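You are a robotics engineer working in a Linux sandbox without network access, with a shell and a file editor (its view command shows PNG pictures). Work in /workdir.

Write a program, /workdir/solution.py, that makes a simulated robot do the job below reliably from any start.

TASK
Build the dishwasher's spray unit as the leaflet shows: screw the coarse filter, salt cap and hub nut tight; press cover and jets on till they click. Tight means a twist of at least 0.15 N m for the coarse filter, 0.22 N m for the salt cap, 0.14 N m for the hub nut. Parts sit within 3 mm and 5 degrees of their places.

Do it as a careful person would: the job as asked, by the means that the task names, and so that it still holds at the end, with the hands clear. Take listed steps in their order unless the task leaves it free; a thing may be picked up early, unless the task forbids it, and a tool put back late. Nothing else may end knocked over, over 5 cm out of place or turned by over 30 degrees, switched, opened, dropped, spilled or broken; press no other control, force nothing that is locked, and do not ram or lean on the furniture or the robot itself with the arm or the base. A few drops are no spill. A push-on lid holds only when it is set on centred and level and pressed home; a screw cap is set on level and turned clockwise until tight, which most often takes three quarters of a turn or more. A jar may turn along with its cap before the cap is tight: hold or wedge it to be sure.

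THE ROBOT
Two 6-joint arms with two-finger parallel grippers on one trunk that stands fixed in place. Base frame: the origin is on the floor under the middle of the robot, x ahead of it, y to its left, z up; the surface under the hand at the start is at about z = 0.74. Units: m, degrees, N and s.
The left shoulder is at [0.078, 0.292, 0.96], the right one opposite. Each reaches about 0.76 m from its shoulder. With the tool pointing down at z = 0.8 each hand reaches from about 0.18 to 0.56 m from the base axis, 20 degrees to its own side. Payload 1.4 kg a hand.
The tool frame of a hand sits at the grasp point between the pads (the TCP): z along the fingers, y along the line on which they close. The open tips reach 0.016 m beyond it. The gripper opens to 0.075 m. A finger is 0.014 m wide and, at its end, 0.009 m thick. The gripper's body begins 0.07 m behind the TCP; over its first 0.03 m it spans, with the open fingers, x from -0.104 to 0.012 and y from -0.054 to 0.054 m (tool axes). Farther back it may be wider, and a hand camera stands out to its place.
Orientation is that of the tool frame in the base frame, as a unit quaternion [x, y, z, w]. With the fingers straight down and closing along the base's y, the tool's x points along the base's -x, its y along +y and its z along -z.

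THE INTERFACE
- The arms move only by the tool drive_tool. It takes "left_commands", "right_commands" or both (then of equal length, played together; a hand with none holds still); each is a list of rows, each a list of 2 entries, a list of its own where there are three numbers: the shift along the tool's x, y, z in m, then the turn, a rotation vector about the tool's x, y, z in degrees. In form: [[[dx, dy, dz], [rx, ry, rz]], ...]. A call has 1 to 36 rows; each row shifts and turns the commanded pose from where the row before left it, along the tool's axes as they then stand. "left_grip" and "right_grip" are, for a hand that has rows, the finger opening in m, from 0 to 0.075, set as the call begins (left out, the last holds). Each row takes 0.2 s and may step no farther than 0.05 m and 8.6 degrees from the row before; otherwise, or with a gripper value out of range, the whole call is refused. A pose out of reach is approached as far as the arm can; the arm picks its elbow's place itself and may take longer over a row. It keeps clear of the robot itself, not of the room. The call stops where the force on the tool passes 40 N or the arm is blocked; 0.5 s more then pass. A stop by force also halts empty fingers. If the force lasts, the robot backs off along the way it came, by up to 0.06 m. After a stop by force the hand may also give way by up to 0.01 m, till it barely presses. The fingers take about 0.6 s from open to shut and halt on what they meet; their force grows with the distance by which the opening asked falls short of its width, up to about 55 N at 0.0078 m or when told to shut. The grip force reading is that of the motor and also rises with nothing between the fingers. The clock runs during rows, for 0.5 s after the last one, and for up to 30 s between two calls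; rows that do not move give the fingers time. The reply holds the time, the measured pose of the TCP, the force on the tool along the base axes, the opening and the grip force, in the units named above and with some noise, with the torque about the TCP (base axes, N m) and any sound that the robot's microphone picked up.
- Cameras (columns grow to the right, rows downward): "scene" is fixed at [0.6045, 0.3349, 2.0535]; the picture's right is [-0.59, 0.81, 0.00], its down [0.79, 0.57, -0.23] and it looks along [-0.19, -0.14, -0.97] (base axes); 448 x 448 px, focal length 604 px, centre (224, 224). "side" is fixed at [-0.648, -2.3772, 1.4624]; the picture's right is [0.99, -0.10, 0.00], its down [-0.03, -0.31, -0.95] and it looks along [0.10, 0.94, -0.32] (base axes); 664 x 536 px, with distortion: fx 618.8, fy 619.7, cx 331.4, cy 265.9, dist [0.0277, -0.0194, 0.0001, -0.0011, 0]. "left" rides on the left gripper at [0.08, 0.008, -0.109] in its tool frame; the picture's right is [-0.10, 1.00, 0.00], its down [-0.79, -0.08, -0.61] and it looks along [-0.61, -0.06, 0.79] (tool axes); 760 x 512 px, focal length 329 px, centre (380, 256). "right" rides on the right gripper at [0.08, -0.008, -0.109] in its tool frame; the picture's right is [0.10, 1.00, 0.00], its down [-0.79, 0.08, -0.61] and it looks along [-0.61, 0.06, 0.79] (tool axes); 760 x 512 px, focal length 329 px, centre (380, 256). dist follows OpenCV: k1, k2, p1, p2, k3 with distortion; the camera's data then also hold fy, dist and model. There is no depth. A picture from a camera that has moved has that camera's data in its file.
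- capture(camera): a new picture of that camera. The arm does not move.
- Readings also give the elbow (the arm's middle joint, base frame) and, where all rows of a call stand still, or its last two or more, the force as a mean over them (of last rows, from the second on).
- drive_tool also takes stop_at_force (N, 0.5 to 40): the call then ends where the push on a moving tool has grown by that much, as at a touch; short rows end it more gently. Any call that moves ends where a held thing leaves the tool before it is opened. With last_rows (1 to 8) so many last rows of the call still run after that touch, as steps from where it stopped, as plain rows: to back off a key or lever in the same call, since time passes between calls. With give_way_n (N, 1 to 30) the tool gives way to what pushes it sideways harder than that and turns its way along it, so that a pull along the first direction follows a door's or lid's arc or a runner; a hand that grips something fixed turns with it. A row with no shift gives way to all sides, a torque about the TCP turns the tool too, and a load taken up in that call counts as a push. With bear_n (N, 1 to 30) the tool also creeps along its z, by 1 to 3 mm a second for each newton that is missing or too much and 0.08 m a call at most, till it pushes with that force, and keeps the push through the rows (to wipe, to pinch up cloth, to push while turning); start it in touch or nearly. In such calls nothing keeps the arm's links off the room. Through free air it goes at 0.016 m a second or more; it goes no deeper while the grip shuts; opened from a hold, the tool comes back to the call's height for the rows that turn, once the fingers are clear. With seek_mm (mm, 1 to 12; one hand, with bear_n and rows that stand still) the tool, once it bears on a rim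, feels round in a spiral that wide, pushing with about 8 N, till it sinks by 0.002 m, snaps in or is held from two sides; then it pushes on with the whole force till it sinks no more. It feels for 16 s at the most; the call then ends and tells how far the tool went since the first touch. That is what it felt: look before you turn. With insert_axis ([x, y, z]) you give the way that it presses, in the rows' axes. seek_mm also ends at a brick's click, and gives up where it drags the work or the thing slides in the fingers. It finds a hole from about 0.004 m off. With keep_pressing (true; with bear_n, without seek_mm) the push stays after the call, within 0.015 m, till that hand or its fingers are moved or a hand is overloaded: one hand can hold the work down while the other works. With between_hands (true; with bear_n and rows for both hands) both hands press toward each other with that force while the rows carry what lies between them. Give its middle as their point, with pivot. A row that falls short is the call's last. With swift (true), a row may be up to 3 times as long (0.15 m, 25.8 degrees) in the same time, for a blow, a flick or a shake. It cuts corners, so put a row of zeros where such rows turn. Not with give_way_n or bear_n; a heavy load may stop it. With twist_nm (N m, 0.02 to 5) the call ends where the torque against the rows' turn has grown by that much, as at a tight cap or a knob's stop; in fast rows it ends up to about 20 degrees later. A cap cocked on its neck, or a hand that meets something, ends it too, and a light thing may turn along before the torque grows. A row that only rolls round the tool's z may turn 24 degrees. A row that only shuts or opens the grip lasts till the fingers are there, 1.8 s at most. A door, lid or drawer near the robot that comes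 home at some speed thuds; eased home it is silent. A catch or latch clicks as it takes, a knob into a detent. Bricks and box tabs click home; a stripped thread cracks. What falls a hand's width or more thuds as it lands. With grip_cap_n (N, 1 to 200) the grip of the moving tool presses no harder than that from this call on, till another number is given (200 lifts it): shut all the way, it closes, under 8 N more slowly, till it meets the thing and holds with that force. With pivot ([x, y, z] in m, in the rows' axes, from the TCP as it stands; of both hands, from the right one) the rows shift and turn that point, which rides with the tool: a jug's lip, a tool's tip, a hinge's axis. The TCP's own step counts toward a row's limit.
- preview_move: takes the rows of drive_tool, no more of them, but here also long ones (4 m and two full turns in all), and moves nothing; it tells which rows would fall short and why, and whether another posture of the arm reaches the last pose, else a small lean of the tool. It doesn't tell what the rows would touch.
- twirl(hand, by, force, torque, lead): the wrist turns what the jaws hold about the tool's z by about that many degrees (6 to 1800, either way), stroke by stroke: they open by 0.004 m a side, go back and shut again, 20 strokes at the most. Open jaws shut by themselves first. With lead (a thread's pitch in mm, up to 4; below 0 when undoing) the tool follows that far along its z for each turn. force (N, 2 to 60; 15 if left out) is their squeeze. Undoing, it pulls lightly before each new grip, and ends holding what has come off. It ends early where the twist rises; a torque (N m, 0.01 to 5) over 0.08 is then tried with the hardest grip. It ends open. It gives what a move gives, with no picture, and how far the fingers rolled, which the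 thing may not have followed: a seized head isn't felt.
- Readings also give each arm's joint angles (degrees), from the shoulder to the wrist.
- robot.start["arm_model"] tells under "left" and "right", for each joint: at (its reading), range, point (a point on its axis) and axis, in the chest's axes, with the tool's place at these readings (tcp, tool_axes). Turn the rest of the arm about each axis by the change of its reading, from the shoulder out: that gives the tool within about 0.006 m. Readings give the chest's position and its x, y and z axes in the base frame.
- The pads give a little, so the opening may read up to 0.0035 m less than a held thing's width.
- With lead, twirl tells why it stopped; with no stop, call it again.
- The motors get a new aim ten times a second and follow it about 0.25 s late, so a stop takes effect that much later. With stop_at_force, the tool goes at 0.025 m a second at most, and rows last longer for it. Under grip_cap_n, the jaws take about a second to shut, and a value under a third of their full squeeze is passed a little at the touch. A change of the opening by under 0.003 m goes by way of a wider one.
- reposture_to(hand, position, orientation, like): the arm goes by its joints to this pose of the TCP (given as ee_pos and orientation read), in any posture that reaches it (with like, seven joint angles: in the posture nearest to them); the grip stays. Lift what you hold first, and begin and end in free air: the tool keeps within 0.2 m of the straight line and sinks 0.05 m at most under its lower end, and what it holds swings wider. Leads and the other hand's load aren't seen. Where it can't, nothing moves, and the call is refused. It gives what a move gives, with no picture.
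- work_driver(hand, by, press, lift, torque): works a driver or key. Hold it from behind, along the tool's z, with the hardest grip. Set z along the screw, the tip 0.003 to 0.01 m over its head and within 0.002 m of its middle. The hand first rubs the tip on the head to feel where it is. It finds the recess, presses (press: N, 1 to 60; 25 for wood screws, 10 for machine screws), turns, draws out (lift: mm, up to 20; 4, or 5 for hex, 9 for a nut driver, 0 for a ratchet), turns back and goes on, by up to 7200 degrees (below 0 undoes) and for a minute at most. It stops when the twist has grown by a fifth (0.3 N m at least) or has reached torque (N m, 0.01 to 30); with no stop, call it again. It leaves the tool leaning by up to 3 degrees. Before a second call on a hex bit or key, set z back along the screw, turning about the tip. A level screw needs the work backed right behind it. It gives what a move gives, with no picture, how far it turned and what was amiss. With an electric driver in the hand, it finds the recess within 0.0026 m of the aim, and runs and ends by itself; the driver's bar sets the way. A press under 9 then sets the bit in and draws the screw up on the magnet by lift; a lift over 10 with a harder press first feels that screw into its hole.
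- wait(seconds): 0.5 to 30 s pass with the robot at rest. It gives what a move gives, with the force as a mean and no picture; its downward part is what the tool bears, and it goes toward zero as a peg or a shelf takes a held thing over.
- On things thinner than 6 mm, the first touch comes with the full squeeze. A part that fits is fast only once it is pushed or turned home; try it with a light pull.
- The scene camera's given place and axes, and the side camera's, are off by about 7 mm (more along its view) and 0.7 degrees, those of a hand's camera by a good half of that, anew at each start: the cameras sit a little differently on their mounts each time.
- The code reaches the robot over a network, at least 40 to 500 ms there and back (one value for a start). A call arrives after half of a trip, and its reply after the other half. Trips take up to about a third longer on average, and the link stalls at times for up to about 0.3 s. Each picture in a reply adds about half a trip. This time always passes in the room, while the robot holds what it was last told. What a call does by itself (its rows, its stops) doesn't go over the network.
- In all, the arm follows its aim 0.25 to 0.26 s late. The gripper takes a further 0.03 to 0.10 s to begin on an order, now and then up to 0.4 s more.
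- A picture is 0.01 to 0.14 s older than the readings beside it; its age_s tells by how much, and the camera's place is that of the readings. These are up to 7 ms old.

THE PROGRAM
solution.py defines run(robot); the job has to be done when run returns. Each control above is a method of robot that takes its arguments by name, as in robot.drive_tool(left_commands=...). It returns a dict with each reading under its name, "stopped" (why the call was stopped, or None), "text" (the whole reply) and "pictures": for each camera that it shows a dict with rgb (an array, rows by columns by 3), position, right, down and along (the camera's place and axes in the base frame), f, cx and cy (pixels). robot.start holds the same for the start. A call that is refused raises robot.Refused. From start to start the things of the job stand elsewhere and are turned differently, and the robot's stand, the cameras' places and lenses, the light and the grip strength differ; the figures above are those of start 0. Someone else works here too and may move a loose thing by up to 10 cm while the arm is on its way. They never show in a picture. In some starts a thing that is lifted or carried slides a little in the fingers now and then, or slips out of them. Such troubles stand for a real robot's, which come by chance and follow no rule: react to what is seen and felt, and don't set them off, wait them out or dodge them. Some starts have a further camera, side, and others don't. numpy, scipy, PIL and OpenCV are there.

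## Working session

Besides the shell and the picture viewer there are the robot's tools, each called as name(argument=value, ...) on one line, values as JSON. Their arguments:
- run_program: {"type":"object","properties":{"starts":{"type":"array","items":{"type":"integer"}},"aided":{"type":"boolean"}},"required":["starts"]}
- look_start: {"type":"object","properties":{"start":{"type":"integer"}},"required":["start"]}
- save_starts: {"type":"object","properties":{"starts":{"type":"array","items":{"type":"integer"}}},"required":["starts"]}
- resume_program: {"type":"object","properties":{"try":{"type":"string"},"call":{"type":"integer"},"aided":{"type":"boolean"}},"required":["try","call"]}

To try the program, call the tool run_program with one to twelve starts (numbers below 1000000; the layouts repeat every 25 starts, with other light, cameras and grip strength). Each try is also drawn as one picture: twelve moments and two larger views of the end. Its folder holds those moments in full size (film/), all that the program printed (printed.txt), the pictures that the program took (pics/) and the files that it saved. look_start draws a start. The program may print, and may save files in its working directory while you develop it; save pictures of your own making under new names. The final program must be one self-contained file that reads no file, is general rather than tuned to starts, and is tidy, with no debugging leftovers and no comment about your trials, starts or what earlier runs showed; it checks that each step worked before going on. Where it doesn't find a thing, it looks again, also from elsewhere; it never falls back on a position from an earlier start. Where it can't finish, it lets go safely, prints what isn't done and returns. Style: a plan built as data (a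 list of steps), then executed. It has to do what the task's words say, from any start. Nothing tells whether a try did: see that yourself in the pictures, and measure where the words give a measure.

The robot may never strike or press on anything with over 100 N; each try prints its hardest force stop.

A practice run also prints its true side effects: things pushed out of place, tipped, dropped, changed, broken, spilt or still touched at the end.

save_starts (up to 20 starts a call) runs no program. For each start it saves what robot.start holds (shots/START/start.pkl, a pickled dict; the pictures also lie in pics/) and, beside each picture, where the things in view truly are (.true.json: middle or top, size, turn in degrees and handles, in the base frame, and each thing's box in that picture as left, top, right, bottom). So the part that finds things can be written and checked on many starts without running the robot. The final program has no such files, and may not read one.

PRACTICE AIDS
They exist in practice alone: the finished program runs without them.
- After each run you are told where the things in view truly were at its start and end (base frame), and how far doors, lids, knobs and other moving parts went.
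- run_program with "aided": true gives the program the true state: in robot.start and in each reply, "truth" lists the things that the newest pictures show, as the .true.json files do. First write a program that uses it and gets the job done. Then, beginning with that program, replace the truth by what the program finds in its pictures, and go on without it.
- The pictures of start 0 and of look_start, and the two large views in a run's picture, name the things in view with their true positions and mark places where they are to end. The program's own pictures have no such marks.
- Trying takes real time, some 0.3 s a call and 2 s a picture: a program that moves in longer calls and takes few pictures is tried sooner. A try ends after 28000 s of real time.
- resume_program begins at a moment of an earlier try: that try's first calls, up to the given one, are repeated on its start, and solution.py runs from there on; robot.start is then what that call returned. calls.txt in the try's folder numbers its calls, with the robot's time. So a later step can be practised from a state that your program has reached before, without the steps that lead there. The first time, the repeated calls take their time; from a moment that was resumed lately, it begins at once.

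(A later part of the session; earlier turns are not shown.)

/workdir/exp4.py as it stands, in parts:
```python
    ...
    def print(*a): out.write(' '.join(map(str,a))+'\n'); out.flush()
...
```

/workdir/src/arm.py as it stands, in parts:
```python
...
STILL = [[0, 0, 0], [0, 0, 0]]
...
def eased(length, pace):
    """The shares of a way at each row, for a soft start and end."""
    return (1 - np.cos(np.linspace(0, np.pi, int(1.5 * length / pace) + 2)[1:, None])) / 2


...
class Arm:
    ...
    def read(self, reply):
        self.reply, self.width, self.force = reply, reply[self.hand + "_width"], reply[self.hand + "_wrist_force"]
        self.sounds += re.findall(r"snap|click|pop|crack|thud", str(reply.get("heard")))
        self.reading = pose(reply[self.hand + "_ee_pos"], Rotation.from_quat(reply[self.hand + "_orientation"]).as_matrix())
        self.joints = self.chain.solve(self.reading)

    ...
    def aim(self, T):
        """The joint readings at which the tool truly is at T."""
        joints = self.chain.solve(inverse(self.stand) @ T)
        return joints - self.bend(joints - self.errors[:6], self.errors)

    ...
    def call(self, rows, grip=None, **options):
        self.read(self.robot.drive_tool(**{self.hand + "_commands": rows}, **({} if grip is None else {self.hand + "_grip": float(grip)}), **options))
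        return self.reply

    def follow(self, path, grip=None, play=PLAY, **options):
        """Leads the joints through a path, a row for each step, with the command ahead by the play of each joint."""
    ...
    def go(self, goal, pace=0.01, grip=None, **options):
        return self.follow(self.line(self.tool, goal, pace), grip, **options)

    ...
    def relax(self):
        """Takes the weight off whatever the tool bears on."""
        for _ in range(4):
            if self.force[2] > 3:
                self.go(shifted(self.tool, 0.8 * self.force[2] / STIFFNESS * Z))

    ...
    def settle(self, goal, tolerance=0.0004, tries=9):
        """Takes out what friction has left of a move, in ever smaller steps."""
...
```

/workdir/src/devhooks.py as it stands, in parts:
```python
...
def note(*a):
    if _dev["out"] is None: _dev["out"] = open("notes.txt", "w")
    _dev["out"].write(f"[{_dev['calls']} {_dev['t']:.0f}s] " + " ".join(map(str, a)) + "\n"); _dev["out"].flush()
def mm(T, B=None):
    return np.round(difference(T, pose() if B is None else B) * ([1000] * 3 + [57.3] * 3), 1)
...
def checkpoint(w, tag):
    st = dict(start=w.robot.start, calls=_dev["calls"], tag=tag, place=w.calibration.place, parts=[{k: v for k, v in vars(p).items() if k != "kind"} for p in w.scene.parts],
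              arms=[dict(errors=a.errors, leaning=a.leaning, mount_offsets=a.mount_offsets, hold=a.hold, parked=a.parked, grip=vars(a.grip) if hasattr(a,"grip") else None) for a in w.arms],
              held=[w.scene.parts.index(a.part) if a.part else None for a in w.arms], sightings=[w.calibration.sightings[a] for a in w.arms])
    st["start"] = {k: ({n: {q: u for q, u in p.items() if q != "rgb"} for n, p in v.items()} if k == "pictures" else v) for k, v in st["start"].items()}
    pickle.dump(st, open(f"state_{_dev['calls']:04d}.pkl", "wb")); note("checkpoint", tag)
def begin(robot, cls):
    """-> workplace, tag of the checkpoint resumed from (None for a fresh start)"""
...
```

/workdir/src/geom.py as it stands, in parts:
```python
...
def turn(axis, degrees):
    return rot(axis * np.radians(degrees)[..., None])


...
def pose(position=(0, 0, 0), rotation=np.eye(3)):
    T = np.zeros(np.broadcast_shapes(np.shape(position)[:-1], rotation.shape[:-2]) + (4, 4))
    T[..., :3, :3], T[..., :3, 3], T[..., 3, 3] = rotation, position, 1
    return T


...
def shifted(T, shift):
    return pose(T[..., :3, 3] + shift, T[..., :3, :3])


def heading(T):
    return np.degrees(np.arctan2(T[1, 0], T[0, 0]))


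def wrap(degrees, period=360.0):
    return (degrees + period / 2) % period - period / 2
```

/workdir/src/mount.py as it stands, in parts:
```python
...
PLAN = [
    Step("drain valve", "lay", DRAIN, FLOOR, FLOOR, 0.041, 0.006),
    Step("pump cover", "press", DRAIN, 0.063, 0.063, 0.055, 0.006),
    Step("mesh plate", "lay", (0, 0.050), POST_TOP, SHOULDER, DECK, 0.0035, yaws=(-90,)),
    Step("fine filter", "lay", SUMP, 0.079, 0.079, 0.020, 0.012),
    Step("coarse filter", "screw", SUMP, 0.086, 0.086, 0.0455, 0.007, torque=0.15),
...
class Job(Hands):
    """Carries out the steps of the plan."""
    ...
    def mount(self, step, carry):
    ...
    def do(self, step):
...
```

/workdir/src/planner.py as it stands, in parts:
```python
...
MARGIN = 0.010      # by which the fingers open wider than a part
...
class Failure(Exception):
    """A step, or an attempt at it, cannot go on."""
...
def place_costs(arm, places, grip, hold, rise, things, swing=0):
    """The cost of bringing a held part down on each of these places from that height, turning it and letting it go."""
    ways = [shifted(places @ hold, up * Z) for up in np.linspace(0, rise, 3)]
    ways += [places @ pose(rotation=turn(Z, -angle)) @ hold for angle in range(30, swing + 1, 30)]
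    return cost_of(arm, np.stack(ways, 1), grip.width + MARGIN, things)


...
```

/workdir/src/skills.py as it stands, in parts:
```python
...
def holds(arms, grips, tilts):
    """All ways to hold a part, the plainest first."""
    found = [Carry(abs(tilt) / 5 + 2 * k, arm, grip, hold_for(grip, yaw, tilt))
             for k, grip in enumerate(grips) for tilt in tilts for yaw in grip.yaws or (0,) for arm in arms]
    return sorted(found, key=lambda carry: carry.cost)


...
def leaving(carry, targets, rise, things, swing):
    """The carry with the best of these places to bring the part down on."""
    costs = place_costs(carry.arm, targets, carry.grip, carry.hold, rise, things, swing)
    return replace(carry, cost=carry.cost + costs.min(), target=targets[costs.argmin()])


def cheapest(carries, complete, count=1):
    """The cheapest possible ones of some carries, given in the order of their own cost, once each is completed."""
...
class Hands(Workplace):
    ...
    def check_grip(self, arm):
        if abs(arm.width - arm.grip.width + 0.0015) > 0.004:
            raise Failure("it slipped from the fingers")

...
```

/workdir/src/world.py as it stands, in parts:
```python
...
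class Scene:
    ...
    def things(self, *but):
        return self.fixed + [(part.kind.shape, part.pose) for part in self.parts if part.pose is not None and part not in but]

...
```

```bash
cd /workdir; cat src/mount.py src/devhooks.py exp10.py mk.sh nt.sh mont.py dev.py
```

```text
# ---------------------------------------------------------------- the plan

@dataclass(frozen=True)
class Step:
    """A part goes on a base, at a point of it. The heights are those of the part's foot in the base's frame."""
    part: str
    action: str          # lay, press or screw
    xy: tuple
    clear: float         # above this nothing is in its way
    entry: float         # here it meets the close fit
    seat: float          # here it is home
    slack: float         # it is surely in the fit when it is no higher than this over its seat
    yaws: tuple = ()
    torque: float = 0.0
    base: str = "tub"


PLAN = [
    Step("drain valve", "lay", DRAIN, FLOOR, FLOOR, 0.041, 0.006),
    Step("pump cover", "press", DRAIN, 0.063, 0.063, 0.055, 0.006),
    Step("mesh plate", "lay", (0, 0.050), POST_TOP, SHOULDER, DECK, 0.0035, yaws=(-90,)),
    Step("fine filter", "lay", SUMP, 0.079, 0.079, 0.020, 0.012),
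    Step("coarse filter", "screw", SUMP, 0.086, 0.086, 0.0455, 0.007, torque=0.15),
    Step("salt seal", "lay", NECK, NECK_TOP, NECK_TOP, DECK, 0.008),
    Step("salt cap", "screw", NECK, NECK_TOP, NECK_TOP, 0.080, 0.011, torque=0.22),
    Step("bearing washer", "lay", (0, 0), POST_TOP, POST_TOP, SHOULDER, 0.010),
    Step("spray arm", "lay", (0, 0), POST_TOP, POST_TOP, 0.104, 0.008, yaws=(90, -90)),
    Step("hub nut", "screw", (0, 0), POST_TOP, POST_TOP, 0.122, 0.008, torque=0.14),
    *(Step(jet, "press", (end * peg, 0), 0.018, 0.018, BLADE_TOP, 0.003, base="spray arm")
      for jet, peg in zip(("orange jet", "white jet"), PEGS) for end in (1, -1))]


# ---------------------------------------------------------------- mounting

class Job(Hands):
    """Carries out the steps of the plan."""

    def base(self, step):
        """The shape and pose of what a step's part goes on."""
        part = None if step.base == "tub" else self.scene.named(step.base)[0]
        return (part.kind.shape, part.pose) if part else (TUB, pose())

    def seats(self, step):
        turns = pose(rotation=turn(Z, np.array(step.yaws, float))) if step.yaws else YAWS
        return self.base(step)[1] @ pose((*step.xy, step.seat)) @ turns

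    def mounts(self, step, part):
        """The ways in which a hand can hold a part to mount it, the best first."""
        swing = 0 if step.action != "screw" else 180 if part.kind.period else 60
        seats, others = self.seats(step), self.scene.things(part)
        return cheapest(holds(self.arms, part.kind.grips[:1], (0,) if swing else (0, 10, -10, 20)),
                        lambda carry: leaving(carry, shifted(seats, 0.003 * Z), step.clear - step.seat + 0.012, others, swing), 8)

    def choose(self, step, part):
        """How to bring a part to its seat, or else to a place from where that is easier. Also whether it is the former."""
        things, mounts = self.scene.things(), self.mounts(step, part)
        direct = cheapest(mounts, lambda carry: taking(carry, part, things))
        if direct and direct[0].cost < mounts[0].cost + 8:
            return direct[0], True
        fetches = cheapest(holds(self.arms, part.kind.grips, (0, 10, -10, 20, -20, 30, 40)), lambda carry: taking(carry, part, things), 3)
        fetch = relay(part, fetches, mounts[:2], self.scene.things(part))
        if direct and (fetch is None or direct[0].cost < fetch.cost + 4):
            return direct[0], True
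        if fetch is None:
            raise Failure("no hand can take it")
        return fetch, False

    def refit(self, picture, shape, at, others):
        """The pose of a base as this picture shows it."""
        doubt = spread(1, 0.2) if shape is TUB else spread(1.2, (0.2, 0.2, 2))
        fit = picture.fit(shape, at, doubt, [thing for thing in others if thing[0] is not shape], reach=4 if shape is TUB else 10)
        note("base %.2f %d" % (fit.share, fit.count), mm(fit.pose, at))
        return fit.pose if fit.good(0.7, 40) else at

    def present(self, arm, step, target):
        """Brings the held part to just over its fit, by what the camera shows of both. Returns its seat."""
        shape, base = self.base(step)
        seat = inverse(base) @ shifted(target, -0.003 * Z)
        self.travel(arm, shifted(base @ seat, (step.clear - step.seat + 0.012) * Z) @ arm.hold)
        self.check_grip(arm)
        picture = self.picture(arm, self.look(arm))
        self.check_hold(arm, picture)
        base = self.refit(picture, shape, base, self.scene.things() + [(arm.part.kind.shape, arm.held)])
        snap("over", picture, [(arm.part.kind.shape, arm.held), (shape, base)], 1, (130, 30, 630, 380))
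        seat = base @ seat
        for height, tolerance in (step.clear, 0.002), (step.entry, 0.0004):
            goal = shifted(seat, (height - step.seat + 0.0025) * Z) @ arm.hold
            arm.go(goal, 0.005, stop_at_force=8) if arm.miss(goal) > 0.002 else None
            arm.settle(goal, tolerance)
        note("presented", mm(arm.held, seat))
        return seat

    def lower(self, arm, step, seat):
        """Lowers the held part into its fit, and feels for the opening wherever it stays short."""
        def gap():
            return arm.held[2, 3] - seat[2, 3]
        sought = 0
        for force in 8, 12, 12, 12, 12, 12:
            before = gap()
            arm.push(max(before, 0), force)
            note("lowered", force, said(arm.reply), mm(arm.held, seat), arm.force)
            self.check_grip(arm)
            if gap() < (0.002 if step.action == "lay" else step.slack) or before - gap() < 0.001 and gap() < step.slack:
                return
            if before - gap() < 0.001:
                if sought == 2:
                    break
                sought += 1
                arm.call([STILL] * 3, bear_n=10, seek_mm=2 + 2 * sought, insert_axis=(-arm.tool[2, :3]).tolist())
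                note("sought", said(arm.reply), mm(arm.held, seat), arm.force)
                arm.relax()
        if gap() > step.slack:
            raise Failure("it does not go into its fit")

    def lay(self, arm, step, seat):
        pass

    def press(self, arm, step, seat):
        for force in 15, 20, 25, 30:
            if clicked(arm.sounds):
                return
            arm.push(0.004, force)
            note("pressed", force, said(arm.reply), mm(arm.held, seat), arm.force)
        if not clicked(arm.sounds):
            raise Failure("it does not click")

    def screw(self, arm, step, seat):
        if arm.part.kind.period:
            return self.screw_by_bar(arm, step, seat)
        checkpoint(self, "to screw")
        for _ in range(4):
            arm.read(self.robot.twirl(hand=arm.hand, by=360, force=20, torque=1.7 * step.torque, lead=3))
            note("twirled", said(arm.reply), mm(arm.held, seat), arm.force, arm.width, arm.joints)
            if arm.reply["stopped"]:
                return
        raise Failure("it does not get tight")

    def screw_by_bar(self, arm, step, seat):
        checkpoint(self, "to screw")
        total = 0
        for stroke in range(6):
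            start = arm.tool
            arm.go(shifted(start, -0.006 * Z), 0.004)
            for k in range(9):
                h = heading(arm.tool)
                arm.call([[[0, 0, 0], [0, 0, 4]]] * 5, twist_nm=0.25)
                total -= wrap(heading(arm.tool) - h)
                note("turned %.0f" % total, said(arm.reply), mm(arm.held, seat)[:3], arm.force, arm.reply[arm.hand + "_moment"])
                if arm.reply["stopped"] or arm.reply[arm.hand + "_moment"][2] > 0.3:
                    return
            self.check_grip(arm)
            end = arm.tool
            arm.go(shifted(end, 0.005 * Z), 0.004)
            arm.call([STILL], arm.grip.width + MARGIN)
            back = pose(np.r_[start[:2, 3], end[2, 3]], turn(Z, 180 + heading(end) - heading(start)) @ start[:3, :3])
            arm.go(shifted(end, 0.016 * Z), 0.008)
            arm.follow(np.vstack([arm.aim(shifted(back @ pose(rotation=turn(Z, a)), 0.016 * Z)) for a in 180 * (1 - eased(180, 8)[:, 0])]))
            arm.settle(shifted(back, 0.016 * Z), 0.001)
            arm.go(back, 0.005, stop_at_force=8)
            arm.settle(back, 0.0006)
            arm.call([STILL], 0)
            note("regripped", arm.width, mm(arm.held, seat))
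            self.check_grip(arm)
        raise Failure("it does not get tight")

    def mount(self, step, carry):
        arm, part = carry.arm, carry.arm.part
        seat = self.present(arm, step, carry.target)
        arm.sounds.clear()
        self.lower(arm, step, seat)
        getattr(self, step.action)(arm, step, seat)
        yaw = heading(arm.held if step.action == "screw" else seat)
        part.pose = pose(carry.target[:3, 3] - 0.003 * Z, turn(Z, yaw))
        self.release(arm)
        picture = self.picture(arm, self.look(arm))
        base = self.refit(picture, *self.base(step), self.scene.things())
        there = base @ inverse(self.base(step)[1]) @ part.pose
        fit = picture.fit(part.kind.shape, there, spread(2, (1, 1, 3 * bool(part.kind.period))), self.scene.things(part), reach=6)
        note("mounted %.2f %d" % (fit.share, fit.count), mm(fit.pose, there), arm.sounds)
        snap("done", picture, [(part.kind.shape, there), (self.base(step)[0], base)], 1, (130, 30, 630, 380))

    def recover(self):
        """Frees both hands after a mishap."""
        for arm in self.arms:
            arm.relax()
            if arm.part:
                part = arm.part
                if abs(arm.width - arm.grip.width + 0.0015) > 0.004:
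                    part.pose, part.loose, arm.part = None, True, None
                else:
                    arm.go(shifted(arm.tool, 0.06 * Z), 0.008)
                    carry = Carry(0, arm, arm.grip, arm.hold)
                    self.lay_aside(arm, relay(part, [carry], [carry], self.scene.things()).target)
            if arm.tool[2, 3] < 0.15:
                arm.go(arm.tool @ pose(-0.04 * Z), 0.01)

    def do(self, step):
        trouble = None
        for _ in range(5):
            try:
                parts = [part for part in self.scene.named(step.part) if part.loose]
                self.survey([part for part in self.scene.parts if part.loose])
                parts = [part for part in parts if part.pose is not None]
                if not parts:
                    raise Failure("it is nowhere to be seen")
                part = min(parts, key=lambda part: np.linalg.norm(part.pose[:3, 3] - self.seats(step)[0, :3, 3]))
                carry, direct = self.choose(step, part)
                note("=====", step.part, direct, "%.1f" % carry.cost, carry.arm.hand, mm(carry.source), mm(carry.target))
                self.pick(part, carry)
                if direct:
                    return self.mount(step, carry)
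                self.lay_aside(carry.arm, carry.target)
            except Failure as failure:
                trouble = failure
                note("FAILURE", failure)
                self.recover()
        raise Failure(f"{step.part}: {trouble}")


def clicked(sounds):
    """Whether the last thing heard of a catch was that it took."""
    return [sound for sound in sounds if sound in ("snap", "click", "pop")][-1:] in (["snap"], ["click"])


# ---------------------------------------------------------------- development only
import os, pickle, time
np.set_printoptions(precision=2, suppress=True, linewidth=200)
_dev = {"calls": 0, "out": None, "t": 0}
def note(*a):
    if _dev["out"] is None: _dev["out"] = open("notes.txt", "w")
    _dev["out"].write(f"[{_dev['calls']} {_dev['t']:.0f}s] " + " ".join(map(str, a)) + "\n"); _dev["out"].flush()
def mm(T, B=None):
    return np.round(difference(T, pose() if B is None else B) * ([1000] * 3 + [57.3] * 3), 1)
class Counting:
    def __init__(self, robot, start): self._r, self.start, self.Refused = robot, start, robot.Refused
    def __getattr__(self, name):
        def call(**k):
            _dev["calls"] += 1
            r = getattr(self._r, name)(**k); _dev["t"] = r.get("time_s", _dev["t"]); _dev["last"] = r
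            return r
        return call
def checkpoint(w, tag):
    st = dict(start=w.robot.start, calls=_dev["calls"], tag=tag, place=w.calibration.place, parts=[{k: v for k, v in vars(p).items() if k != "kind"} for p in w.scene.parts],
              arms=[dict(errors=a.errors, leaning=a.leaning, mount_offsets=a.mount_offsets, hold=a.hold, parked=a.parked, grip=vars(a.grip) if hasattr(a,"grip") else None) for a in w.arms],
              held=[w.scene.parts.index(a.part) if a.part else None for a in w.arms], sightings=[w.calibration.sightings[a] for a in w.arms])
    st["start"] = {k: ({n: {q: u for q, u in p.items() if q != "rgb"} for n, p in v.items()} if k == "pictures" else v) for k, v in st["start"].items()}
    pickle.dump(st, open(f"state_{_dev['calls']:04d}.pkl", "wb")); note("checkpoint", tag)
def begin(robot, cls):
    """-> workplace, tag of the checkpoint resumed from (None for a fresh start)"""
    if robot.start["time_s"] < 0.01: return cls(Counting(robot, robot.start)), None
    st = pickle.load(open(open("/workdir/tmp/resume.txt").read().strip(), "rb")); _dev["calls"] = st["calls"]
    w = cls(Counting(robot, st["start"])); w.calibration.place = st["place"]; w.scene.fixed[3] = TRUNK, inverse(w.calibration.tub)
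    for p, d in zip(w.scene.parts, st["parts"]): vars(p).update(d)
    for a, d, h, s in zip(w.arms, st["arms"], st["held"], st["sightings"]):
        vars(a).update(d); a.grip = d.get("grip") and Grip(**d["grip"]); a.calibrate(a.errors, w.calibration.tub); a.part = None if h is None else w.scene.parts[h]; w.calibration.sightings[a] = s
    r = w.robot.wait(seconds=0.5)
    for a in w.arms: a.read(r)
    return w, st["tag"]
def snap(name, picture, items, z=2, box=(180, 60, 580, 380)):
    im = cv2.resize(np.clip(picture.rgb[:, :, ::-1], 0, 255).astype('uint8'), None, fx=z, fy=z, interpolation=cv2.INTER_CUBIC)
    for k, (shape, at) in enumerate(items):
        for u in picture.edges(shape, at, [o for o in items if o[1] is not at])[2]: cv2.circle(im, np.int32(((u + .5) * z - .5) * 16), 12, [(0, 255, 0), (255, 0, 255), (0, 255, 255)][k % 3], -1, cv2.LINE_AA, 4)
    cv2.imwrite(f"v{_dev['calls']:04d}_{name}.jpg", im[box[1] * z:box[3] * z, box[0] * z:box[2] * z], [1, 90])
def said(r):
    return [l[:150] for l in r["text"].splitlines() if not l.startswith(("left", "right", "chest", "time_s", "head pan"))]
_look = Workplace.look
def _logged(self, arm, *a, **k):
    shot = _look(self, arm, *a, **k)
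    pickle.dump(dict(shot={n: v for n, v in shot.items() if n != "rgb"}, camera=arm.tool @ arm.mount(), mount=arm.mount(), width=arm.width, tub=self.calibration.tub, hand=arm.hand, sum=int(shot["rgb"].sum()),
                     poses=[p.pose for p in self.scene.parts], loose=[p.loose for p in self.scene.parts], held=self.scene.parts.index(arm.part) if arm.part else None, hold=arm.hold), open(f"look_{_dev['calls']:04d}.pkl", "wb"))
    return shot
Workplace.look = _logged
def run(robot):
    w,tag=begin(robot,Job)
    try:
        if tag is None: w.survey(w.scene.parts,w.calibrate()); checkpoint(w,0)
        for k,step in enumerate(PLAN):
            if k<(tag or 0): continue
            w.do(step); checkpoint(w,k+1)
        print('all done')
    except Failure as f: print('gave up',f)
#!/bin/bash
# mk.sh tail.py : development build
cd /workdir; (for m in $(cat src/ORDER) devhooks; do cat src/$m.py; done; cat "$@") > solution.py; python3 -m py_compile solution.py
#!/bin/bash
sed 's/stopped in row \([0-9]*\) ([a-z]* hand): the force on the tool changed by as much as was asked[^]"]*/F\1/g' /workdir/runs/$1/notes.txt | cut -c1-${2:-260}
import sys,glob,cv2,numpy as np
fs=sorted(glob.glob(f'/workdir/runs/{sys.argv[1]}/v*{sys.argv[3] if len(sys.argv)>3 else ""}*.jpg')); c=int(sys.argv[2]) if len(sys.argv)>2 else 2
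if len(sys.argv)>4: fs=eval('fs[%s]'%sys.argv[4])
ims=[cv2.putText(cv2.imread(f),f.split('/')[-1][:-4],(4,16),0,.55,(0,255,255),1) for f in fs]
h=max(i.shape[0] for i in ims); w=max(i.shape[1] for i in ims); ims=[cv2.copyMakeBorder(i,0,h-i.shape[0],0,w-i.shape[1],0) for i in ims]
while len(ims)%c: ims.append(ims[0]*0)
cv2.imwrite('/workdir/tmp/a.png',np.vstack([np.hstack(ims[i:i+c]) for i in range(0,len(ims),c)]))
import os; os.environ['OMP_NUM_THREADS']=os.environ['OPENBLAS_NUM_THREADS']='1'
import pickle,sys,glob,time
for _m in open('/workdir/src/ORDER').read().split(): exec(compile(open(f'/workdir/src/{_m}.py').read(),f'src/{_m}.py','exec'))
np.set_printoptions(precision=2,suppress=True,linewidth=200)
def read(pic): return pose(pic['position'],Rotation.from_matrix(np.array([pic['right'],pic['down'],pic['along']]).T).as_matrix())
def MOUNT(h):
    s=1 if h=='left' else -1
    return pose((.08,s*.00786,-.109),Rotation.from_matrix([[-s*.0974,-.787,-.6092],[.99525,-s*.0772,-s*.0594],[0,-.6121,.7908]]).as_matrix())
def canvas(pic,z=1,gain=1): return cv2.resize(np.clip(pic.rgb[:,:,::-1]*gain,0,255).astype('uint8'),None,fx=z,fy=z,interpolation=cv2.INTER_CUBIC)
def draw(im,pic,shape,at,others=(),col=(0,255,0),z=1,masked=True):
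    for u in pic.edges(shape,at,others,masked)[2]: cv2.circle(im,np.int32(((u+.5)*z-.5)*16),12,col,-1,cv2.LINE_AA,4)
def montage(ims,cols,name='tmp/a.png'):
    h=max(i.shape[0] for i in ims); w=max(i.shape[1] for i in ims)
    ims=[cv2.copyMakeBorder(i,0,h-i.shape[0],0,w-i.shape[1],cv2.BORDER_CONSTANT) for i in ims]
    while len(ims)%cols: ims.append(ims[0]*0)
    cv2.imwrite('/workdir/'+name,np.vstack([np.hstack(ims[i:i+cols]) for i in range(0,len(ims),cols)]))
from truth import things as _things
def layout(s):
    """true poses: tub, list of (name, pose)"""
    T={}
    for k in (s%25,s%25+25):
        for t in _things(k): T[t['name'],tuple(t['centre'])]=t
    T=list(T.values()); T=[t for i,t in enumerate(T) if not any(u['name']==t['name'] and np.linalg.norm(np.subtract(u['centre'],t['centre']))<.005 for u in T[:i])]
    P=lambda t:pose((*t['centre'][:2],t['foot_top_z'][0]),turn(Z,float(t['yaw'])))
    c=[t for t in T if t['name']=='crumb catcher']
    tub=P(c[0])@pose((-.41,.05,0),turn(Z,90.)) if c else None
    return tub,[(t['name'],P(t)) for t in T]
cv2.setNumThreads(1)
_sums={}
def relook(run,call):
    """-> picture, scene, record of a logged look"""
    d=pickle.load(open(f'/workdir/runs/{run}/look_{call:04d}.pkl','rb'))
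    if run not in _sums: _sums[run]={int(cv2.imread(f).sum()):f for f in glob.glob(f'/workdir/runs/{run}/pics/*t.png')}
    d['shot']['rgb']=cv2.imread(_sums[run][d['sum']])[:,:,::-1]
    S=Scene(inverse(d['tub']))
    for p,T,l in zip(S.parts,d['poses'],d['loose']): p.pose,p.loose=T,l
    d['tool']=d['camera']@inverse(d['mount'])
    return Picture(d['shot'],d['camera'],d['mount'],d['width']),S,d
def looks(run): return sorted(int(f[-8:-4]) for f in glob.glob(f'/workdir/runs/{run}/look_*.pkl'))
def mm(T,B=None): return np.round(difference(T,pose() if B is None else B)*([1000]*3+[57.3]*3),1)
```

```bash
cd /workdir; ./nt.sh 025_start7 230 | head -175 | grep -v "look \|located\|down \|shut \|lifted\|survey" | sed -n 1,140p
```

```text
[48 134s] checkpoint 0
[48 134s] ===== drain valve True 6.0 right [ 137.6 -160.6   -0.     0.    -0.    20. ] [-36.  40.  44.   0.   0.  30.]
[64 168s] in hand 1.00 45 [-1.6  0.2 -0.3  0.   0.1  0. ]
[64 168s] base 0.89 177 [-0.4 -0.   0.3 -0.1  0.   0. ]
[65 170s] presented [-0.2 -0.1 17.2 -0.1  0.  -0. ]
[66 173s] lowered 8 ["F11"] [ 1.8  1.   2.3  0.3 -0.3 -0.1] [-0.6, -0.9, 0.8]
[67 175s] lowered 12 ["F9"] [ 2.1  0.8  2.4  0.5 -0.5 -0.1] [-0.1, -1.8, 0.3]
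[73 182s] base 0.95 241 [ 0.7 -0.5  0.2 -0.  -0.   0. ]
[73 182s] mounted 1.00 31 [ 0.2  0.3  0.2 -0.  -0.  -0. ] []
[73 182s] checkpoint 1
[73 182s] ===== pump cover True 7.7 left [133.6 -79.7  -0.   -0.    0.  -80. ] [-36.  40.  58.   0.   0. -40.]
[97 223s] in hand 1.00 36 [-2.4  0.  -1.1  0.1 -0.8 -0. ]
[97 223s] base 0.88 141 [ 0.4  0.5  0.2 -0.1  0.   0.1]
[100 227s] presented [-0.  -0.  10.4  0.  -0.2  0.2]
[101 228s] lowered 8 ["F6"] [ 0.1  0.5  6.8 -0.1 -0.1  0.4] [1.9, -1.5, -0.7]
[102 231s] lowered 12 ["F8"] [-0.8 -1.   5.3 -0.3 -0.2  0.3] [-0.3, -0.3, 0.4]
[103 233s] pressed 15 ['heard: snap', "F10"] [-0.1 -0.4  0.  -0.3 -0.4  0.3] [-0.3, -0.8, -1.2]
[108 238s] base 0.86 163 [ 0.1  0.4  0.5 -0.1  0.   0.1]
[108 238s] mounted 0.98 55 [-0.3  0.4  0.7 -0.1  0.1  0. ] ['snap']
[108 238s] checkpoint 2
[108 238s] ===== mesh plate True 5.5 left [ -22.4  242.8    0.    -0.    -0.  -101.9] [  0.  50.  78.   0.   0. -90.]
[128 271s] in hand 0.71 125 [-1.3 -2.   0.7  0.1  0.   0. ]
[128 271s] base 0.00 0 [0. 0. 0. 0. 0. 0.]
[139 282s] presented [ 0.2 -0.  25.4  0.2  0.2  0. ]
[140 285s] lowered 8 ["F13"] [ 0.1 -1.   0.3  0.1  0.1 -0.1] [1.2, 0.5, 0.6]
[145 290s] base 0.84 108 [ 0.6 -0.1 -0.1 -0.  -0.1  0.1]
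[145 290s] mounted 0.57 47 [-0.  -0.4 -3.  -1.2 -0.3  0.1] []
[145 290s] checkpoint 3
[145 290s] ===== fine filter False 11.4 left [ 222.1 -103.5    0.     0.    -0.   -30. ] [ 40. 240.   0.   0.   0.   0.]
[156 317s] in hand 0.77 72 [-2.   0.4  0.4 -0.3 -0.2  0. ]
[158 321s] aside ["F8"] [15.4  0.4  1.6  0.5 -3.   0.1]
[161 325s] ===== fine filter True 3.0 left [ 55.4 240.4   0.    0.    0.    0. ] [  0.  95.  23.   0.   0. -20.]
[179 351s] in hand 0.81 77 [ 2.5  0.2 -0.9 -0.2  1.7 -0. ]
[179 351s] base 0.87 188 [-0.7 -1.1 -0.4 -0.   0.  -0.1]
[182 355s] presented [-0.1  0.1 61.3  0.3  0.1  0.1]
[183 360s] lowered 8 ["F25"] [-1.5  0.8  3.8  0.4  0.2 -0.2] [0.5, -0.3, 0.4]
[184 363s] lowered 12 ["F8"] [-1.8  1.6  3.8  0.6  0.3 -0.1] [-2.6, 0.4, -0.5]
[189 367s] base 0.94 180 [-0.4 -0.4  0.1 -0.   0.  -0. ]
[189 367s] mounted 1.00 66 [-0.1  0.7  1.   0.4 -0.2 -0. ] []
[189 367s] checkpoint 4
[189 367s] ===== coarse filter False 4.4 right [ -78.  -201.2    0.    -0.     0.    -4. ] [ -60. -180.    0.    0.    0.   40.]
[202 396s] in hand 0.91 87 [-0.6  0.   0.4 -0.1  0.1  0.3]
[204 400s] aside ["F7"] [0.8 0.1 0.  0.  0.2 0.3]
[207 403s] ===== coarse filter True 3.1 left [ -59.2 -179.9    0.     0.     0.    40.3] [   0.    95.    48.5   -0.    -0.  -110. ]
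[231 448s] in hand 0.83 86 [ 2.  -0.1 -1.   0.2 -0.4  0.1]
[231 448s] base 0.95 98 [ 0.7  0.9 -0.6 -0.  -0.1  0. ]
[237 455s] presented [ 0.4 -0.5 43.5 -0.2 -0.2 -0.2]
[238 458s] lowered 8 ["F16"] [-1.3 -1.7  5.  -0.2  0.2 -0.1] [-0.5, 0.3, 0.6]
[238 458s] checkpoint to screw
[240 461s] turned 19 [] [-1.1 -1.7  4. ] [-0.5, 0.0, 3.1] [0.23, 0.22, 0.03]
[241 463s] turned 39 [] [-0.6 -1.5  3.9] [-0.3, -0.4, 1.3] [0.13, 0.24, 0.06]
[242 464s] turned 59 [] [-0.7 -1.2  4.2] [-1.6, -1.7, 0.3] [0.2, 0.14, 0.06]
[243 466s] turned 79 [] [-0.2 -1.1  4. ] [0.5, -1.2, 0.5] [0.01, 0.2, 0.05]
[244 468s] turned 99 [] [-0.7 -0.4  3.7] [-1.2, -0.5, 0.8] [-0.01, 0.05, 0.08]
[245 469s] turned 119 [] [-0.2 -0.1  3.8] [2.2, -2.1, 1.5] [-0.04, -0.22, 0.04]
[246 471s] turned 139 [] [-0.2 -0.6  3.7] [3.6, -3.2, 2.3] [0.12, 0.15, 0.01]
[247 472s] turned 159 [] [-0.4 -0.2  3.4] [-1.3, -2.1, 3.6] [-0.07, -0.16, 0.0]
[248 474s] turned 179 [] [-0.9 -0.1  3.1] [-0.1, -2.3, 3.3] [0.02, -0.14, 0.06]
[258 491s] regripped 0.0108 [-1.3 -1.5  2.5 -0.3  0.2  0.6]
[260 493s] turned 198 [] [-1.9 -2.2  1.1] [-2.9, -0.3, 2.6] [0.18, 0.03, 0.04]
[261 495s] turned 218 [] [-1.8 -1.8  1.1] [-0.6, -1.1, 2.0] [0.13, 0.25, 0.03]
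[262 496s] turned 238 [] [-2.2 -0.8  0.8] [-3.1, -1.3, 0.3] [0.31, 0.1, 0.07]
[263 498s] turned 258 [] [-2.3 -0.6  0.6] [-0.9, -1.8, 1.0] [0.11, 0.21, 0.06]
[264 500s] turned 277 [] [-2.4 -1.1  0.3] [-5.4, -1.2, 0.0] [-0.07, -0.19, 0.24]
[265 501s] turned 280 ['stopped in row 3 (left hand): the torque grew by the amount asked; the commanded pose is now the measured one'] [-2.6 -1.9  0.9] [0.3, 0.7, 0.7] [-0.11, 0.07, -0.01]
[270 506s] base 0.88 204 [ 0.4  0.1 -0.5  0.   0.   0.1]
[270 506s] mounted 0.80 101 [ 0.2  1.5  2.1  0.4 -0.7  0.4] []
[270 506s] checkpoint 5
[270 506s] ===== salt seal True 2.8 right [  70.5 -203.4   14.    -0.    -0.    80. ] [  0. -78.  78.   0.   0. -60.]
[291 545s] in hand 0.97 84 [-0.6  0.   0.1 -0.4 -0.6  0. ]
[291 545s] base 0.97 159 [ 0.2  0.4 -0.3  0.1 -0.1  0.1]
[298 553s] presented [ 0.1 -0.2 20.6 -0.3  0.2  0.1]
[299 555s] lowered 8 ["F7"] [-1.1 -0.8 14.5 -0.3  0.1 -0. ] [-0.9, -1.0, -0.7]
[300 558s] lowered 12 ["F15"] [-0.1 -1.5  2.1  0.2  0.1 -0.2] [1.4, 0.9, -0.6]
[301 561s] lowered 12 ["F9"] [-1.  -0.8  0.7  0.2  0.3 -0. ] [-2.8, -1.7, 0.0]
[306 566s] base 0.98 206 [ 0.9 -0.5  0.   0.1 -0.1  0. ]
[306 566s] mounted 0.92 36 [-0.4 -0.3  1.   0.6  0.  -0. ] []
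[306 566s] checkpoint 6
[306 566s] ===== salt cap True 4.5 right [ 174.6 -363.2    0.    -0.    -0.   120. ] [  0. -78.  83.   0.   0. 150.]
[328 603s] in hand 0.79 31 [-1.8  0.1 -0.8 -0.1  0.1 -0. ]
[328 603s] base 0.95 92 [-0.2  0.4 -1.   0.  -0.1 -0. ]
[332 608s] presented [ 0.3  0.1 15.7 -0.1  0.1 -0.1]
[333 610s] lowered 8 ["F8"] [ 0.4 -1.3  6.1 -0.2 -0.  -0.2] [0.3, -0.8, -0.5]
[333 610s] checkpoint to screw
[334 640s] twirled ['fingers rolled: 213.0', 'strokes: 5', 'stopped: the arm has no room for the strokes'] [  1.   -2.6   4.5  -0.1  -0.1 128.8] [0.1, -0.1, -0.4] 0.0515 [ 36.14  43.66  75.57  61.34  89.55 117.55]
[339 644s] base 0.93 84 [ 0.9 -0.6  0.   0.  -0.1 -0.1]
[339 644s] mounted 0.95 59 [-0.  -0.2  4.4 -0.3  0.   0. ] []
[339 644s] checkpoint 7
[339 644s] ===== bearing washer True 4.6 right [  71.2 -283.2   14.     0.     0.   -80. ] [  0.   0. 101.   0.   0. -70.]
```

```bash
cd /workdir; ls runs/025_start7 | head -80 | tr '\n' ' '; python3 mont.py 025_start7 3 "" "8:22"
```

```text
calls.txt film film.png look_0002.pkl look_0004.pkl look_0008.pkl look_0011.pkl look_0014.pkl look_0019.pkl look_0023.pkl look_0027.pkl look_0030.pkl look_0035.pkl look_0039.pkl look_0042.pkl look_0045.pkl look_0048.pkl look_0052.pkl look_0064.pkl look_0073.pkl look_0077.pkl look_0097.pkl look_0108.pkl look_0111.pkl look_0128.pkl look_0145.pkl look_0148.pkl look_0156.pkl look_0164.pkl look_0179.pkl look_0189.pkl look_0193.pkl look_0202.pkl look_0213.pkl look_0231.pkl look_0270.pkl look_0275.pkl look_0291.pkl look_0306.pkl look_0310.pkl look_0328.pkl look_0339.pkl look_0343.pkl look_0361.pkl look_0377.pkl look_0383.pkl look_0387.pkl look_0390.pkl look_0395.pkl look_0398.pkl look_0402.pkl look_0406.pkl look_0410.pkl look_0413.pkl look_0421.pkl look_0432.pkl look_0436.pkl look_0448.pkl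 look_0462.pkl look_0479.pkl look_0503.pkl look_0509.pkl look_0521.pkl look_0532.pkl look_0548.pkl look_0558.pkl look_0567.pkl look_0580.pkl look_0601.pkl look_0611.pkl look_0623.pkl look_0645.pkl look_0655.pkl look_0669.pkl look_0691.pkl notes.txt pics printed.txt solution.py state_0048.pkl 
```

```bash
cd /workdir; ./nt.sh 025_start7 230 | sed -n '/checkpoint 7/,/checkpoint 9/p' | grep -v "look \|survey"; grep -n "twirl" runs/025_start7/calls.txt | cut -c1-400; python3 mont.py 025_start7 3 "" "10:22"
```

```text
[339 644s] checkpoint 7
[339 644s] ===== bearing washer True 4.6 right [  71.2 -283.2   14.     0.     0.   -80. ] [  0.   0. 101.   0.   0. -70.]
[343 658s] located bearing washer [-0.8  6.1 -0.  -0.  -0.   0. ]
[356 678s] down None [-0.5 -0.1 -0.7  0.1  0.3  0. ]
[357 680s] shut 0.0325 30.2
[358 682s] lifted 0.0325 [0. 0. 0.] []
[361 689s] in hand 0.98 81 [-0.5 -0.   0.2 -0.1 -0.4 -0. ]
[361 689s] base 0.90 93 [-0.3  0.3 -0.3 -0.   0.  -0. ]
[371 698s] presented [-0.   0.4 37.3  0.1 -0.2 -0.1]
[372 703s] lowered 8 ["F18"] [-0.3 -0.1  0.   0.4 -0.3 -0.1] [0.6, -0.5, 0.7]
[377 707s] base 0.91 106 [ 0.7 -1.  -0.5 -0.   0.  -0.2]
[377 707s] mounted 1.00 44 [ 0.2 -0.4  0.3  0.1  0.1  0. ] []
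[377 707s] checkpoint 8
[377 707s] ===== spray arm True 2.7 left [172.1 199.5   0.    0.   -0.   80.2] [  0.   0. 107.   0.   0.  90.]
[383 723s] FAILURE it is not where it was
[387 730s] ===== spray arm True 2.7 left [171.1 198.4   0.3  -0.   -0.   80.2] [  0.   0. 107.   0.   0.  90.]
[390 734s] FAILURE it is not where it was
[395 741s] ===== spray arm True 2.7 left [170.7 198.6   0.5  -0.   -0.   80.4] [  0.   0. 107.   0.   0.  90.]
[398 746s] FAILURE it is not where it was
[402 752s] ===== spray arm True 2.7 left [170.7 198.6   0.4  -0.   -0.   80.3] [  0.   0. 107.   0.   0.  90.]
[406 757s] FAILURE it is not where it was
[410 764s] ===== spray arm True 2.7 left [171.1 198.7   0.3  -0.   -0.   80.2] [  0.   0. 107.   0.   0.  90.]
[413 768s] located spray arm [ 1.5 -3.  -1.1 -0.  -0.  -0.3]
[415 773s] down None [-0.4 -0.2 -1.   0.  -0.  -0.2]
[416 774s] shut 0.0452 31.0
[417 777s] lifted 0.0452 [0. 0. 0.] []
[421 784s] in hand 0.55 76 [-1.  -0.1  2.   0.2 -1.2 -0. ]
[421 784s] base 0.97 67 [-0.7 -0.7 -0.2 -0.  -0.  -0.1]
[425 788s] presented [ 0.3 -0.1 29.9  0.1  0.   0. ]
[426 792s] lowered 8 ["F17"] [ 0.5 -1.1 -2.  -0.1 -0.   0.1] [0.2, 0.0, -0.2]
[432 798s] base 0.92 83 [-0.2 -0.5  0.1 -0.  -0.1 -0.1]
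[432 798s] mounted 0.62 107 [0.1 0.4 2.2 0.7 1.1 0.2] []
[432 798s] checkpoint 9
334:334 639.8 s twirl
498:498 985.3 s twirl
```

View /workdir/tmp/a.png

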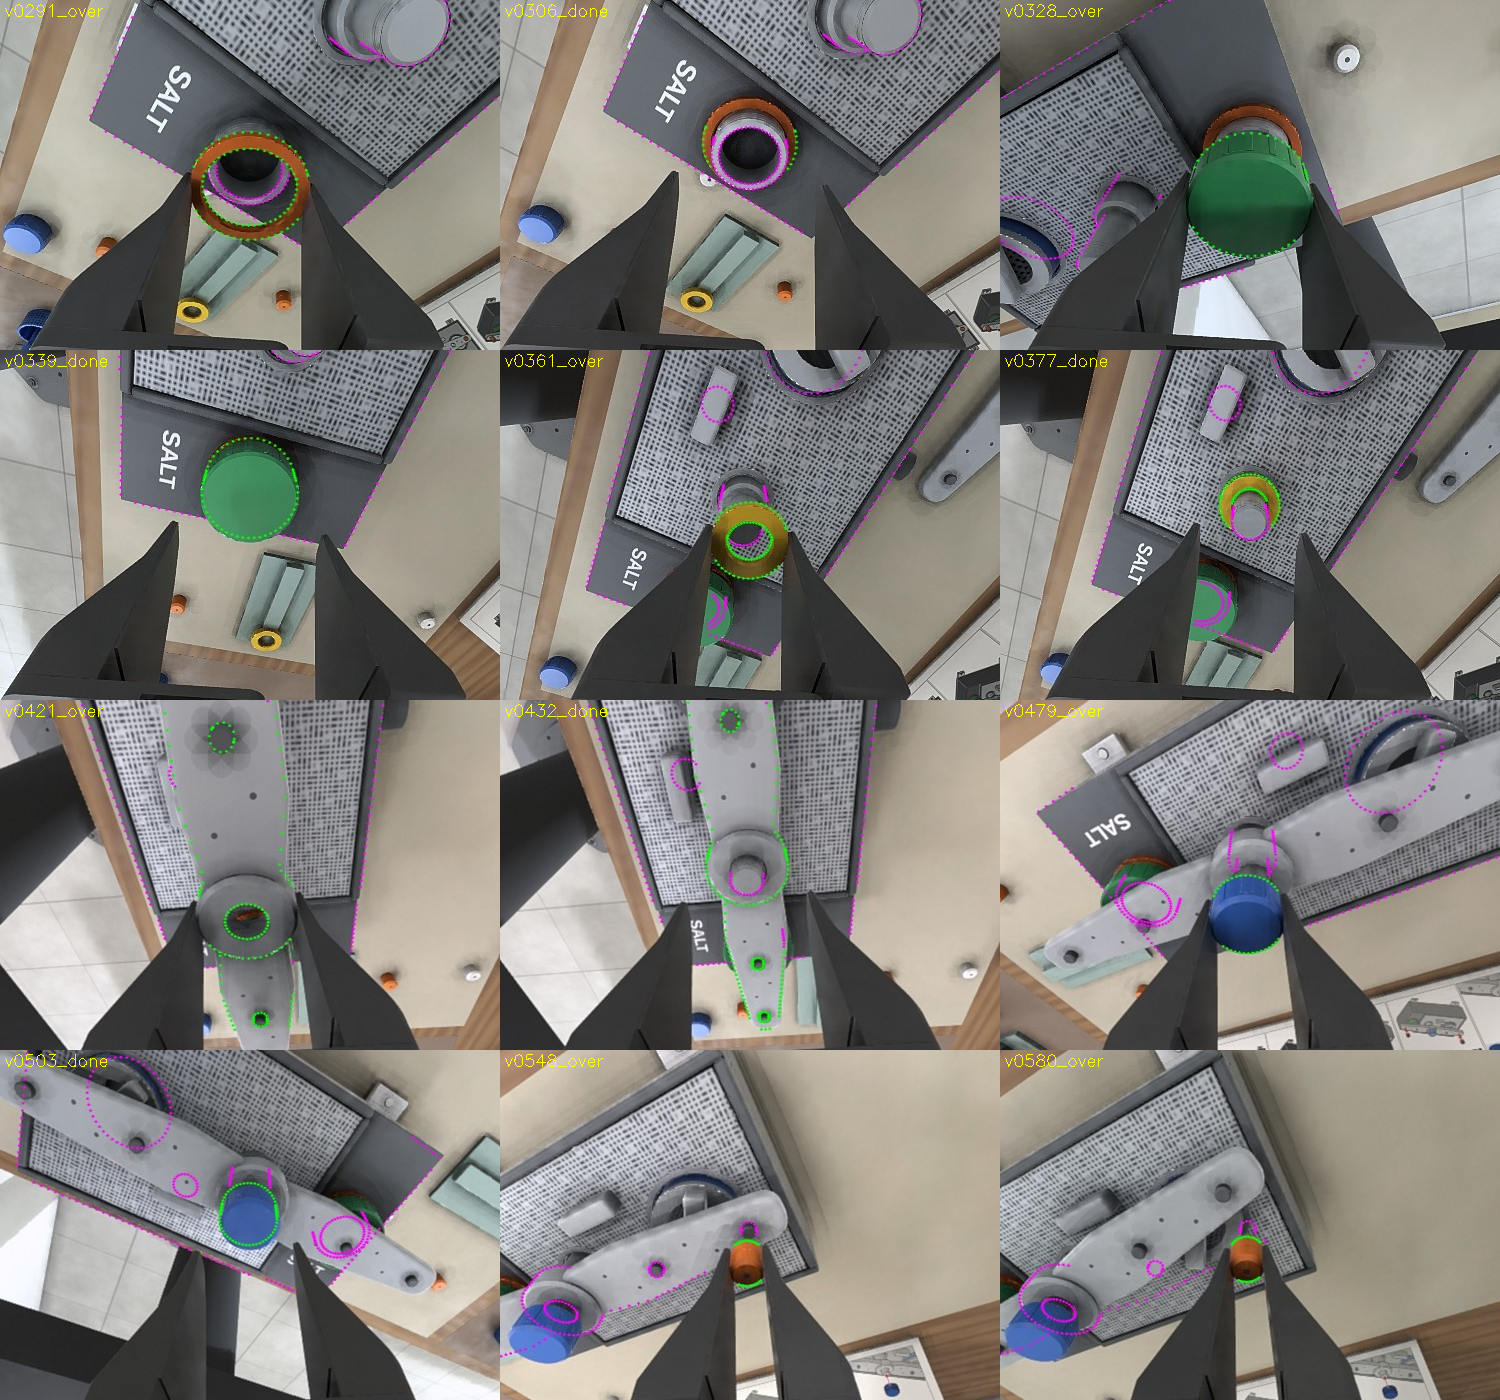

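```bash
cd /workdir; ./nt.sh 025_start2 200 | sed -n '/checkpoint 4/,$p' | head -24; cat runs/025_start2/printed.txt | head -20; sed -n 1,3p runs/025_start2/calls.txt; grep -l "FAILURE.*slip\|left the tool" runs/*/notes.txt
```

```text
[154 299s] checkpoint 4
[154 299s] ===== coarse filter False 5.2 right [ 223.5 -318.     0.     0.    -0.  -177.5] [ -40. -200.    0.   -0.   -0. -100.]
[159 313s] look right tub 0.00 0 [0. 0. 0. 0. 0. 0.]
[159 313s] located coarse filter [-1.   0.3  0.   0.  -0.   0.1]
[165 321s] down None [-0.4 -0.4 -0.  -0.4  0.  -0.2]
[166 323s] shut 0.0111 30.9
[167 326s] lifted 0.0111 [0. 0. 0.] []
[168 329s] FAILURE the right hand was stopped on its way: stopped in row 12 (right hand): the held thing left the tool; the commanded pose is now the measured one
[172 338s] look right tub 1.00 39 [-0.4  1.4  0.2  0.1 -0.1 -0.3]
[172 338s] survey right ['coarse filter']
[175 344s] look right tub 0.86 164 [-1.   0.9  0.4 -0.1 -0.1  0. ]
[175 344s] survey right ['coarse filter']
[181 362s] look left tub 0.00 0 [0. 0. 0. 0. 0. 0.]
[181 362s] survey left ['coarse filter']
[185 375s] look left tub 0.57 54 [ 1.2  1.8 -6.4  0.1 -0.4 -0.1]
[185 375s] survey left ['coarse filter']
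[188 381s] look left tub 0.54 61 [ 0.2 -1.2 -0.4 -0.2 -0.8  0.1]
[188 381s] survey left ['coarse filter']
[191 391s] look left tub 1.00 81 [ 1.2 -0.7 -1.   0.4 -0.1  0.2]
[191 391s] survey left ['coarse filter']
[195 402s] look left tub 0.00 0 [0. 0. 0. 0. 0. 0.]
[195 402s] survey left ['coarse filter']
[198 410s] look left tub 0.60 27 [ 2.6  6.9 -7.1 -0.   0.1 -0.3]
[198 410s] survey left ['coarse filter']
gave up coarse filter: it is nowhere to be seen
1 1.2 s wait
2 1.4 s capture
3 4.9 s wait
runs/025_start2/notes.txt
```

```bash
cd /workdir; python3 - <<'EOF'
import re
s=open('src/mount.py').read()
a=s.index('    def screw(self, arm, step, seat):'); b=s.index('    def mount(self, step, carry):')
new='''    def stroke(self, arm, degrees, pace, twist):
        """Turns the held part clockwise, bearing lightly on it. Returns how far, and whether the twist grew by that much."""
        before, angles = heading(arm.tool), np.linspace(0, degrees, int(degrees / pace) + 2)[1:]
        tools = pose(arm.held[:3, 3], turn(Z, -angles)) @ pose(-arm.held[:3, 3]) @ arm.tool
        stopped = arm.follow(arm.aim(shifted(tools, -np.minimum(0.002 * np.arange(1, len(angles) + 1), 0.004 + angles / 1e5)[:, None] * Z)), twist_nm=twist)
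        self.check_grip(arm)
        return (before - heading(arm.tool) + 20) % 360 - 20, bool(stopped)

    def regrip(self, arm, degrees, axis):
        """Lets go of a part on its thread and takes it again with the hand turned back."""
        arm.relax()
        held, lift = pose((*axis[:2], arm.held[2, 3]), turn(Z, heading(arm.held))), 0.016 * bool(arm.part.kind.period) * Z
        arm.call([STILL], arm.grip.width + MARGIN)
        ways = shifted(held, lift) @ pose(rotation=turn(Z, degrees * eased(degrees, 8)[:, 0])) @ arm.hold
        arm.go(shifted(held, lift) @ arm.hold, 0.008)
        arm.follow(arm.aim(ways))
        arm.settle(ways[-1], 0.001)
        if lift.any():
            arm.go(shifted(ways[-1], -lift), 0.005, stop_at_force=8)
        arm.settle(shifted(ways[-1], -lift), 0.0006)
        arm.call([STILL], 0)
        self.check_grip(arm)

    def screw(self, arm, step, seat):
        checkpoint(self, "to screw")
        period, swing = arm.part.kind.period, step.swing
        done, total, snug = 0.0, 0.0, False
        while total < 1500:
            if done > swing - 15:
                self.regrip(arm, period or done, seat[:3, 3])
                done -= period or done
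                note("regripped", arm.width, mm(arm.held, seat))
            went, stopped = self.stroke(arm, min(swing - done, 30 if snug else 170), 1.2 if snug else 5, 2 * step.torque if snug else 0.12)
            done, total = done + went, total + went
            note("turned %.0f" % total, snug, stopped, mm(arm.held, seat)[:3], arm.force, arm.reply[arm.hand + "_moment"], arm.sounds)
            if snug and stopped:
                return
            snug = stopped
        raise Failure("it does not get tight")

'''
s=s[:a]+new+s[b:]
s=s.replace('''    torque: float = 0.0
''','''    torque: float = 0.0
    swing: float = 0.0   # by how much the hand turns in one stroke
''').replace('torque=0.15)','torque=0.15, swing=195)').replace('torque=0.22)','torque=0.22, swing=150)').replace('torque=0.14)','torque=0.14, swing=150)')
s=s.replace('''        swing = 0 if step.action != "screw" else 180 if part.kind.period else 60
        seats, others = self.seats(step), self.scene.things(part)
        return cheapest(holds(self.arms, part.kind.grips[:1], (0,) if swing else (0, 10, -10, 20)),
                        lambda carry: leaving(carry, shifted(seats, 0.003 * Z), step.clear - step.seat + 0.012, others, swing), 8)''','''        seats, others = self.seats(step), self.scene.things(part)
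        return cheapest(holds(self.arms, part.kind.grips[:1], (0,) if step.swing else (0, 10, -10, 20)),
                        lambda carry: leaving(carry, shifted(seats, 0.003 * Z), step.clear - step.seat + 0.012, others, step.swing), 8)''')
open('src/mount.py','w').write(s)
s=open('src/planner.py').read()
s=s.replace("for angle in range(30, swing + 1, 30)]","for angle in np.linspace(0, swing, int(swing / 30) + 1)[1:]]")
open('src/planner.py','w').write(s)
EOF
cat > exp11.py <<'EOF'
def strip(w,arm,seat):
    tot=0
    for k in range(14):
        h=heading(arm.tool)
        arm.call([[[0,0,0],[0,0,1.5]]]*2+[STILL]*2)
        tot-=wrap(heading(arm.tool)-h)
        note('more %d cmd %.1f'%(3*k+3,tot),arm.reply[arm.hand+'_moment'],arm.force,arm.sounds)
        if 'crack' in arm.sounds: break
    arm.call([[[0,0,0],[0,0,-3]]]*2)
_screw=Job.screw
def screw2(self,arm,step,seat):
    _screw(self,arm,step,seat)
    if step.part!='hub nut': strip(self,arm,seat)
Job.screw=screw2
def run(robot):
    w,tag=begin(robot,Job)
    try:
        for k,step in enumerate(PLAN):
            if k<(tag or 0): continue
            w.do(step); checkpoint(w,k+1)
            if k==9: break
        print('all done')
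    except Failure as f: print('gave up',f)
EOF
./mk.sh exp11.py; echo /workdir/runs/025_start7/state_0189.pkl > tmp/resume.txt; ls runs/025_start7/state*
```

```text
runs/025_start7/state_0048.pkl
runs/025_start7/state_0073.pkl
runs/025_start7/state_0108.pkl
runs/025_start7/state_0145.pkl
runs/025_start7/state_0189.pkl
runs/025_start7/state_0238.pkl
runs/025_start7/state_0270.pkl
runs/025_start7/state_0306.pkl
runs/025_start7/state_0333.pkl
runs/025_start7/state_0339.pkl
runs/025_start7/state_0377.pkl
runs/025_start7/state_0432.pkl
runs/025_start7/state_0497.pkl
runs/025_start7/state_0503.pkl
```

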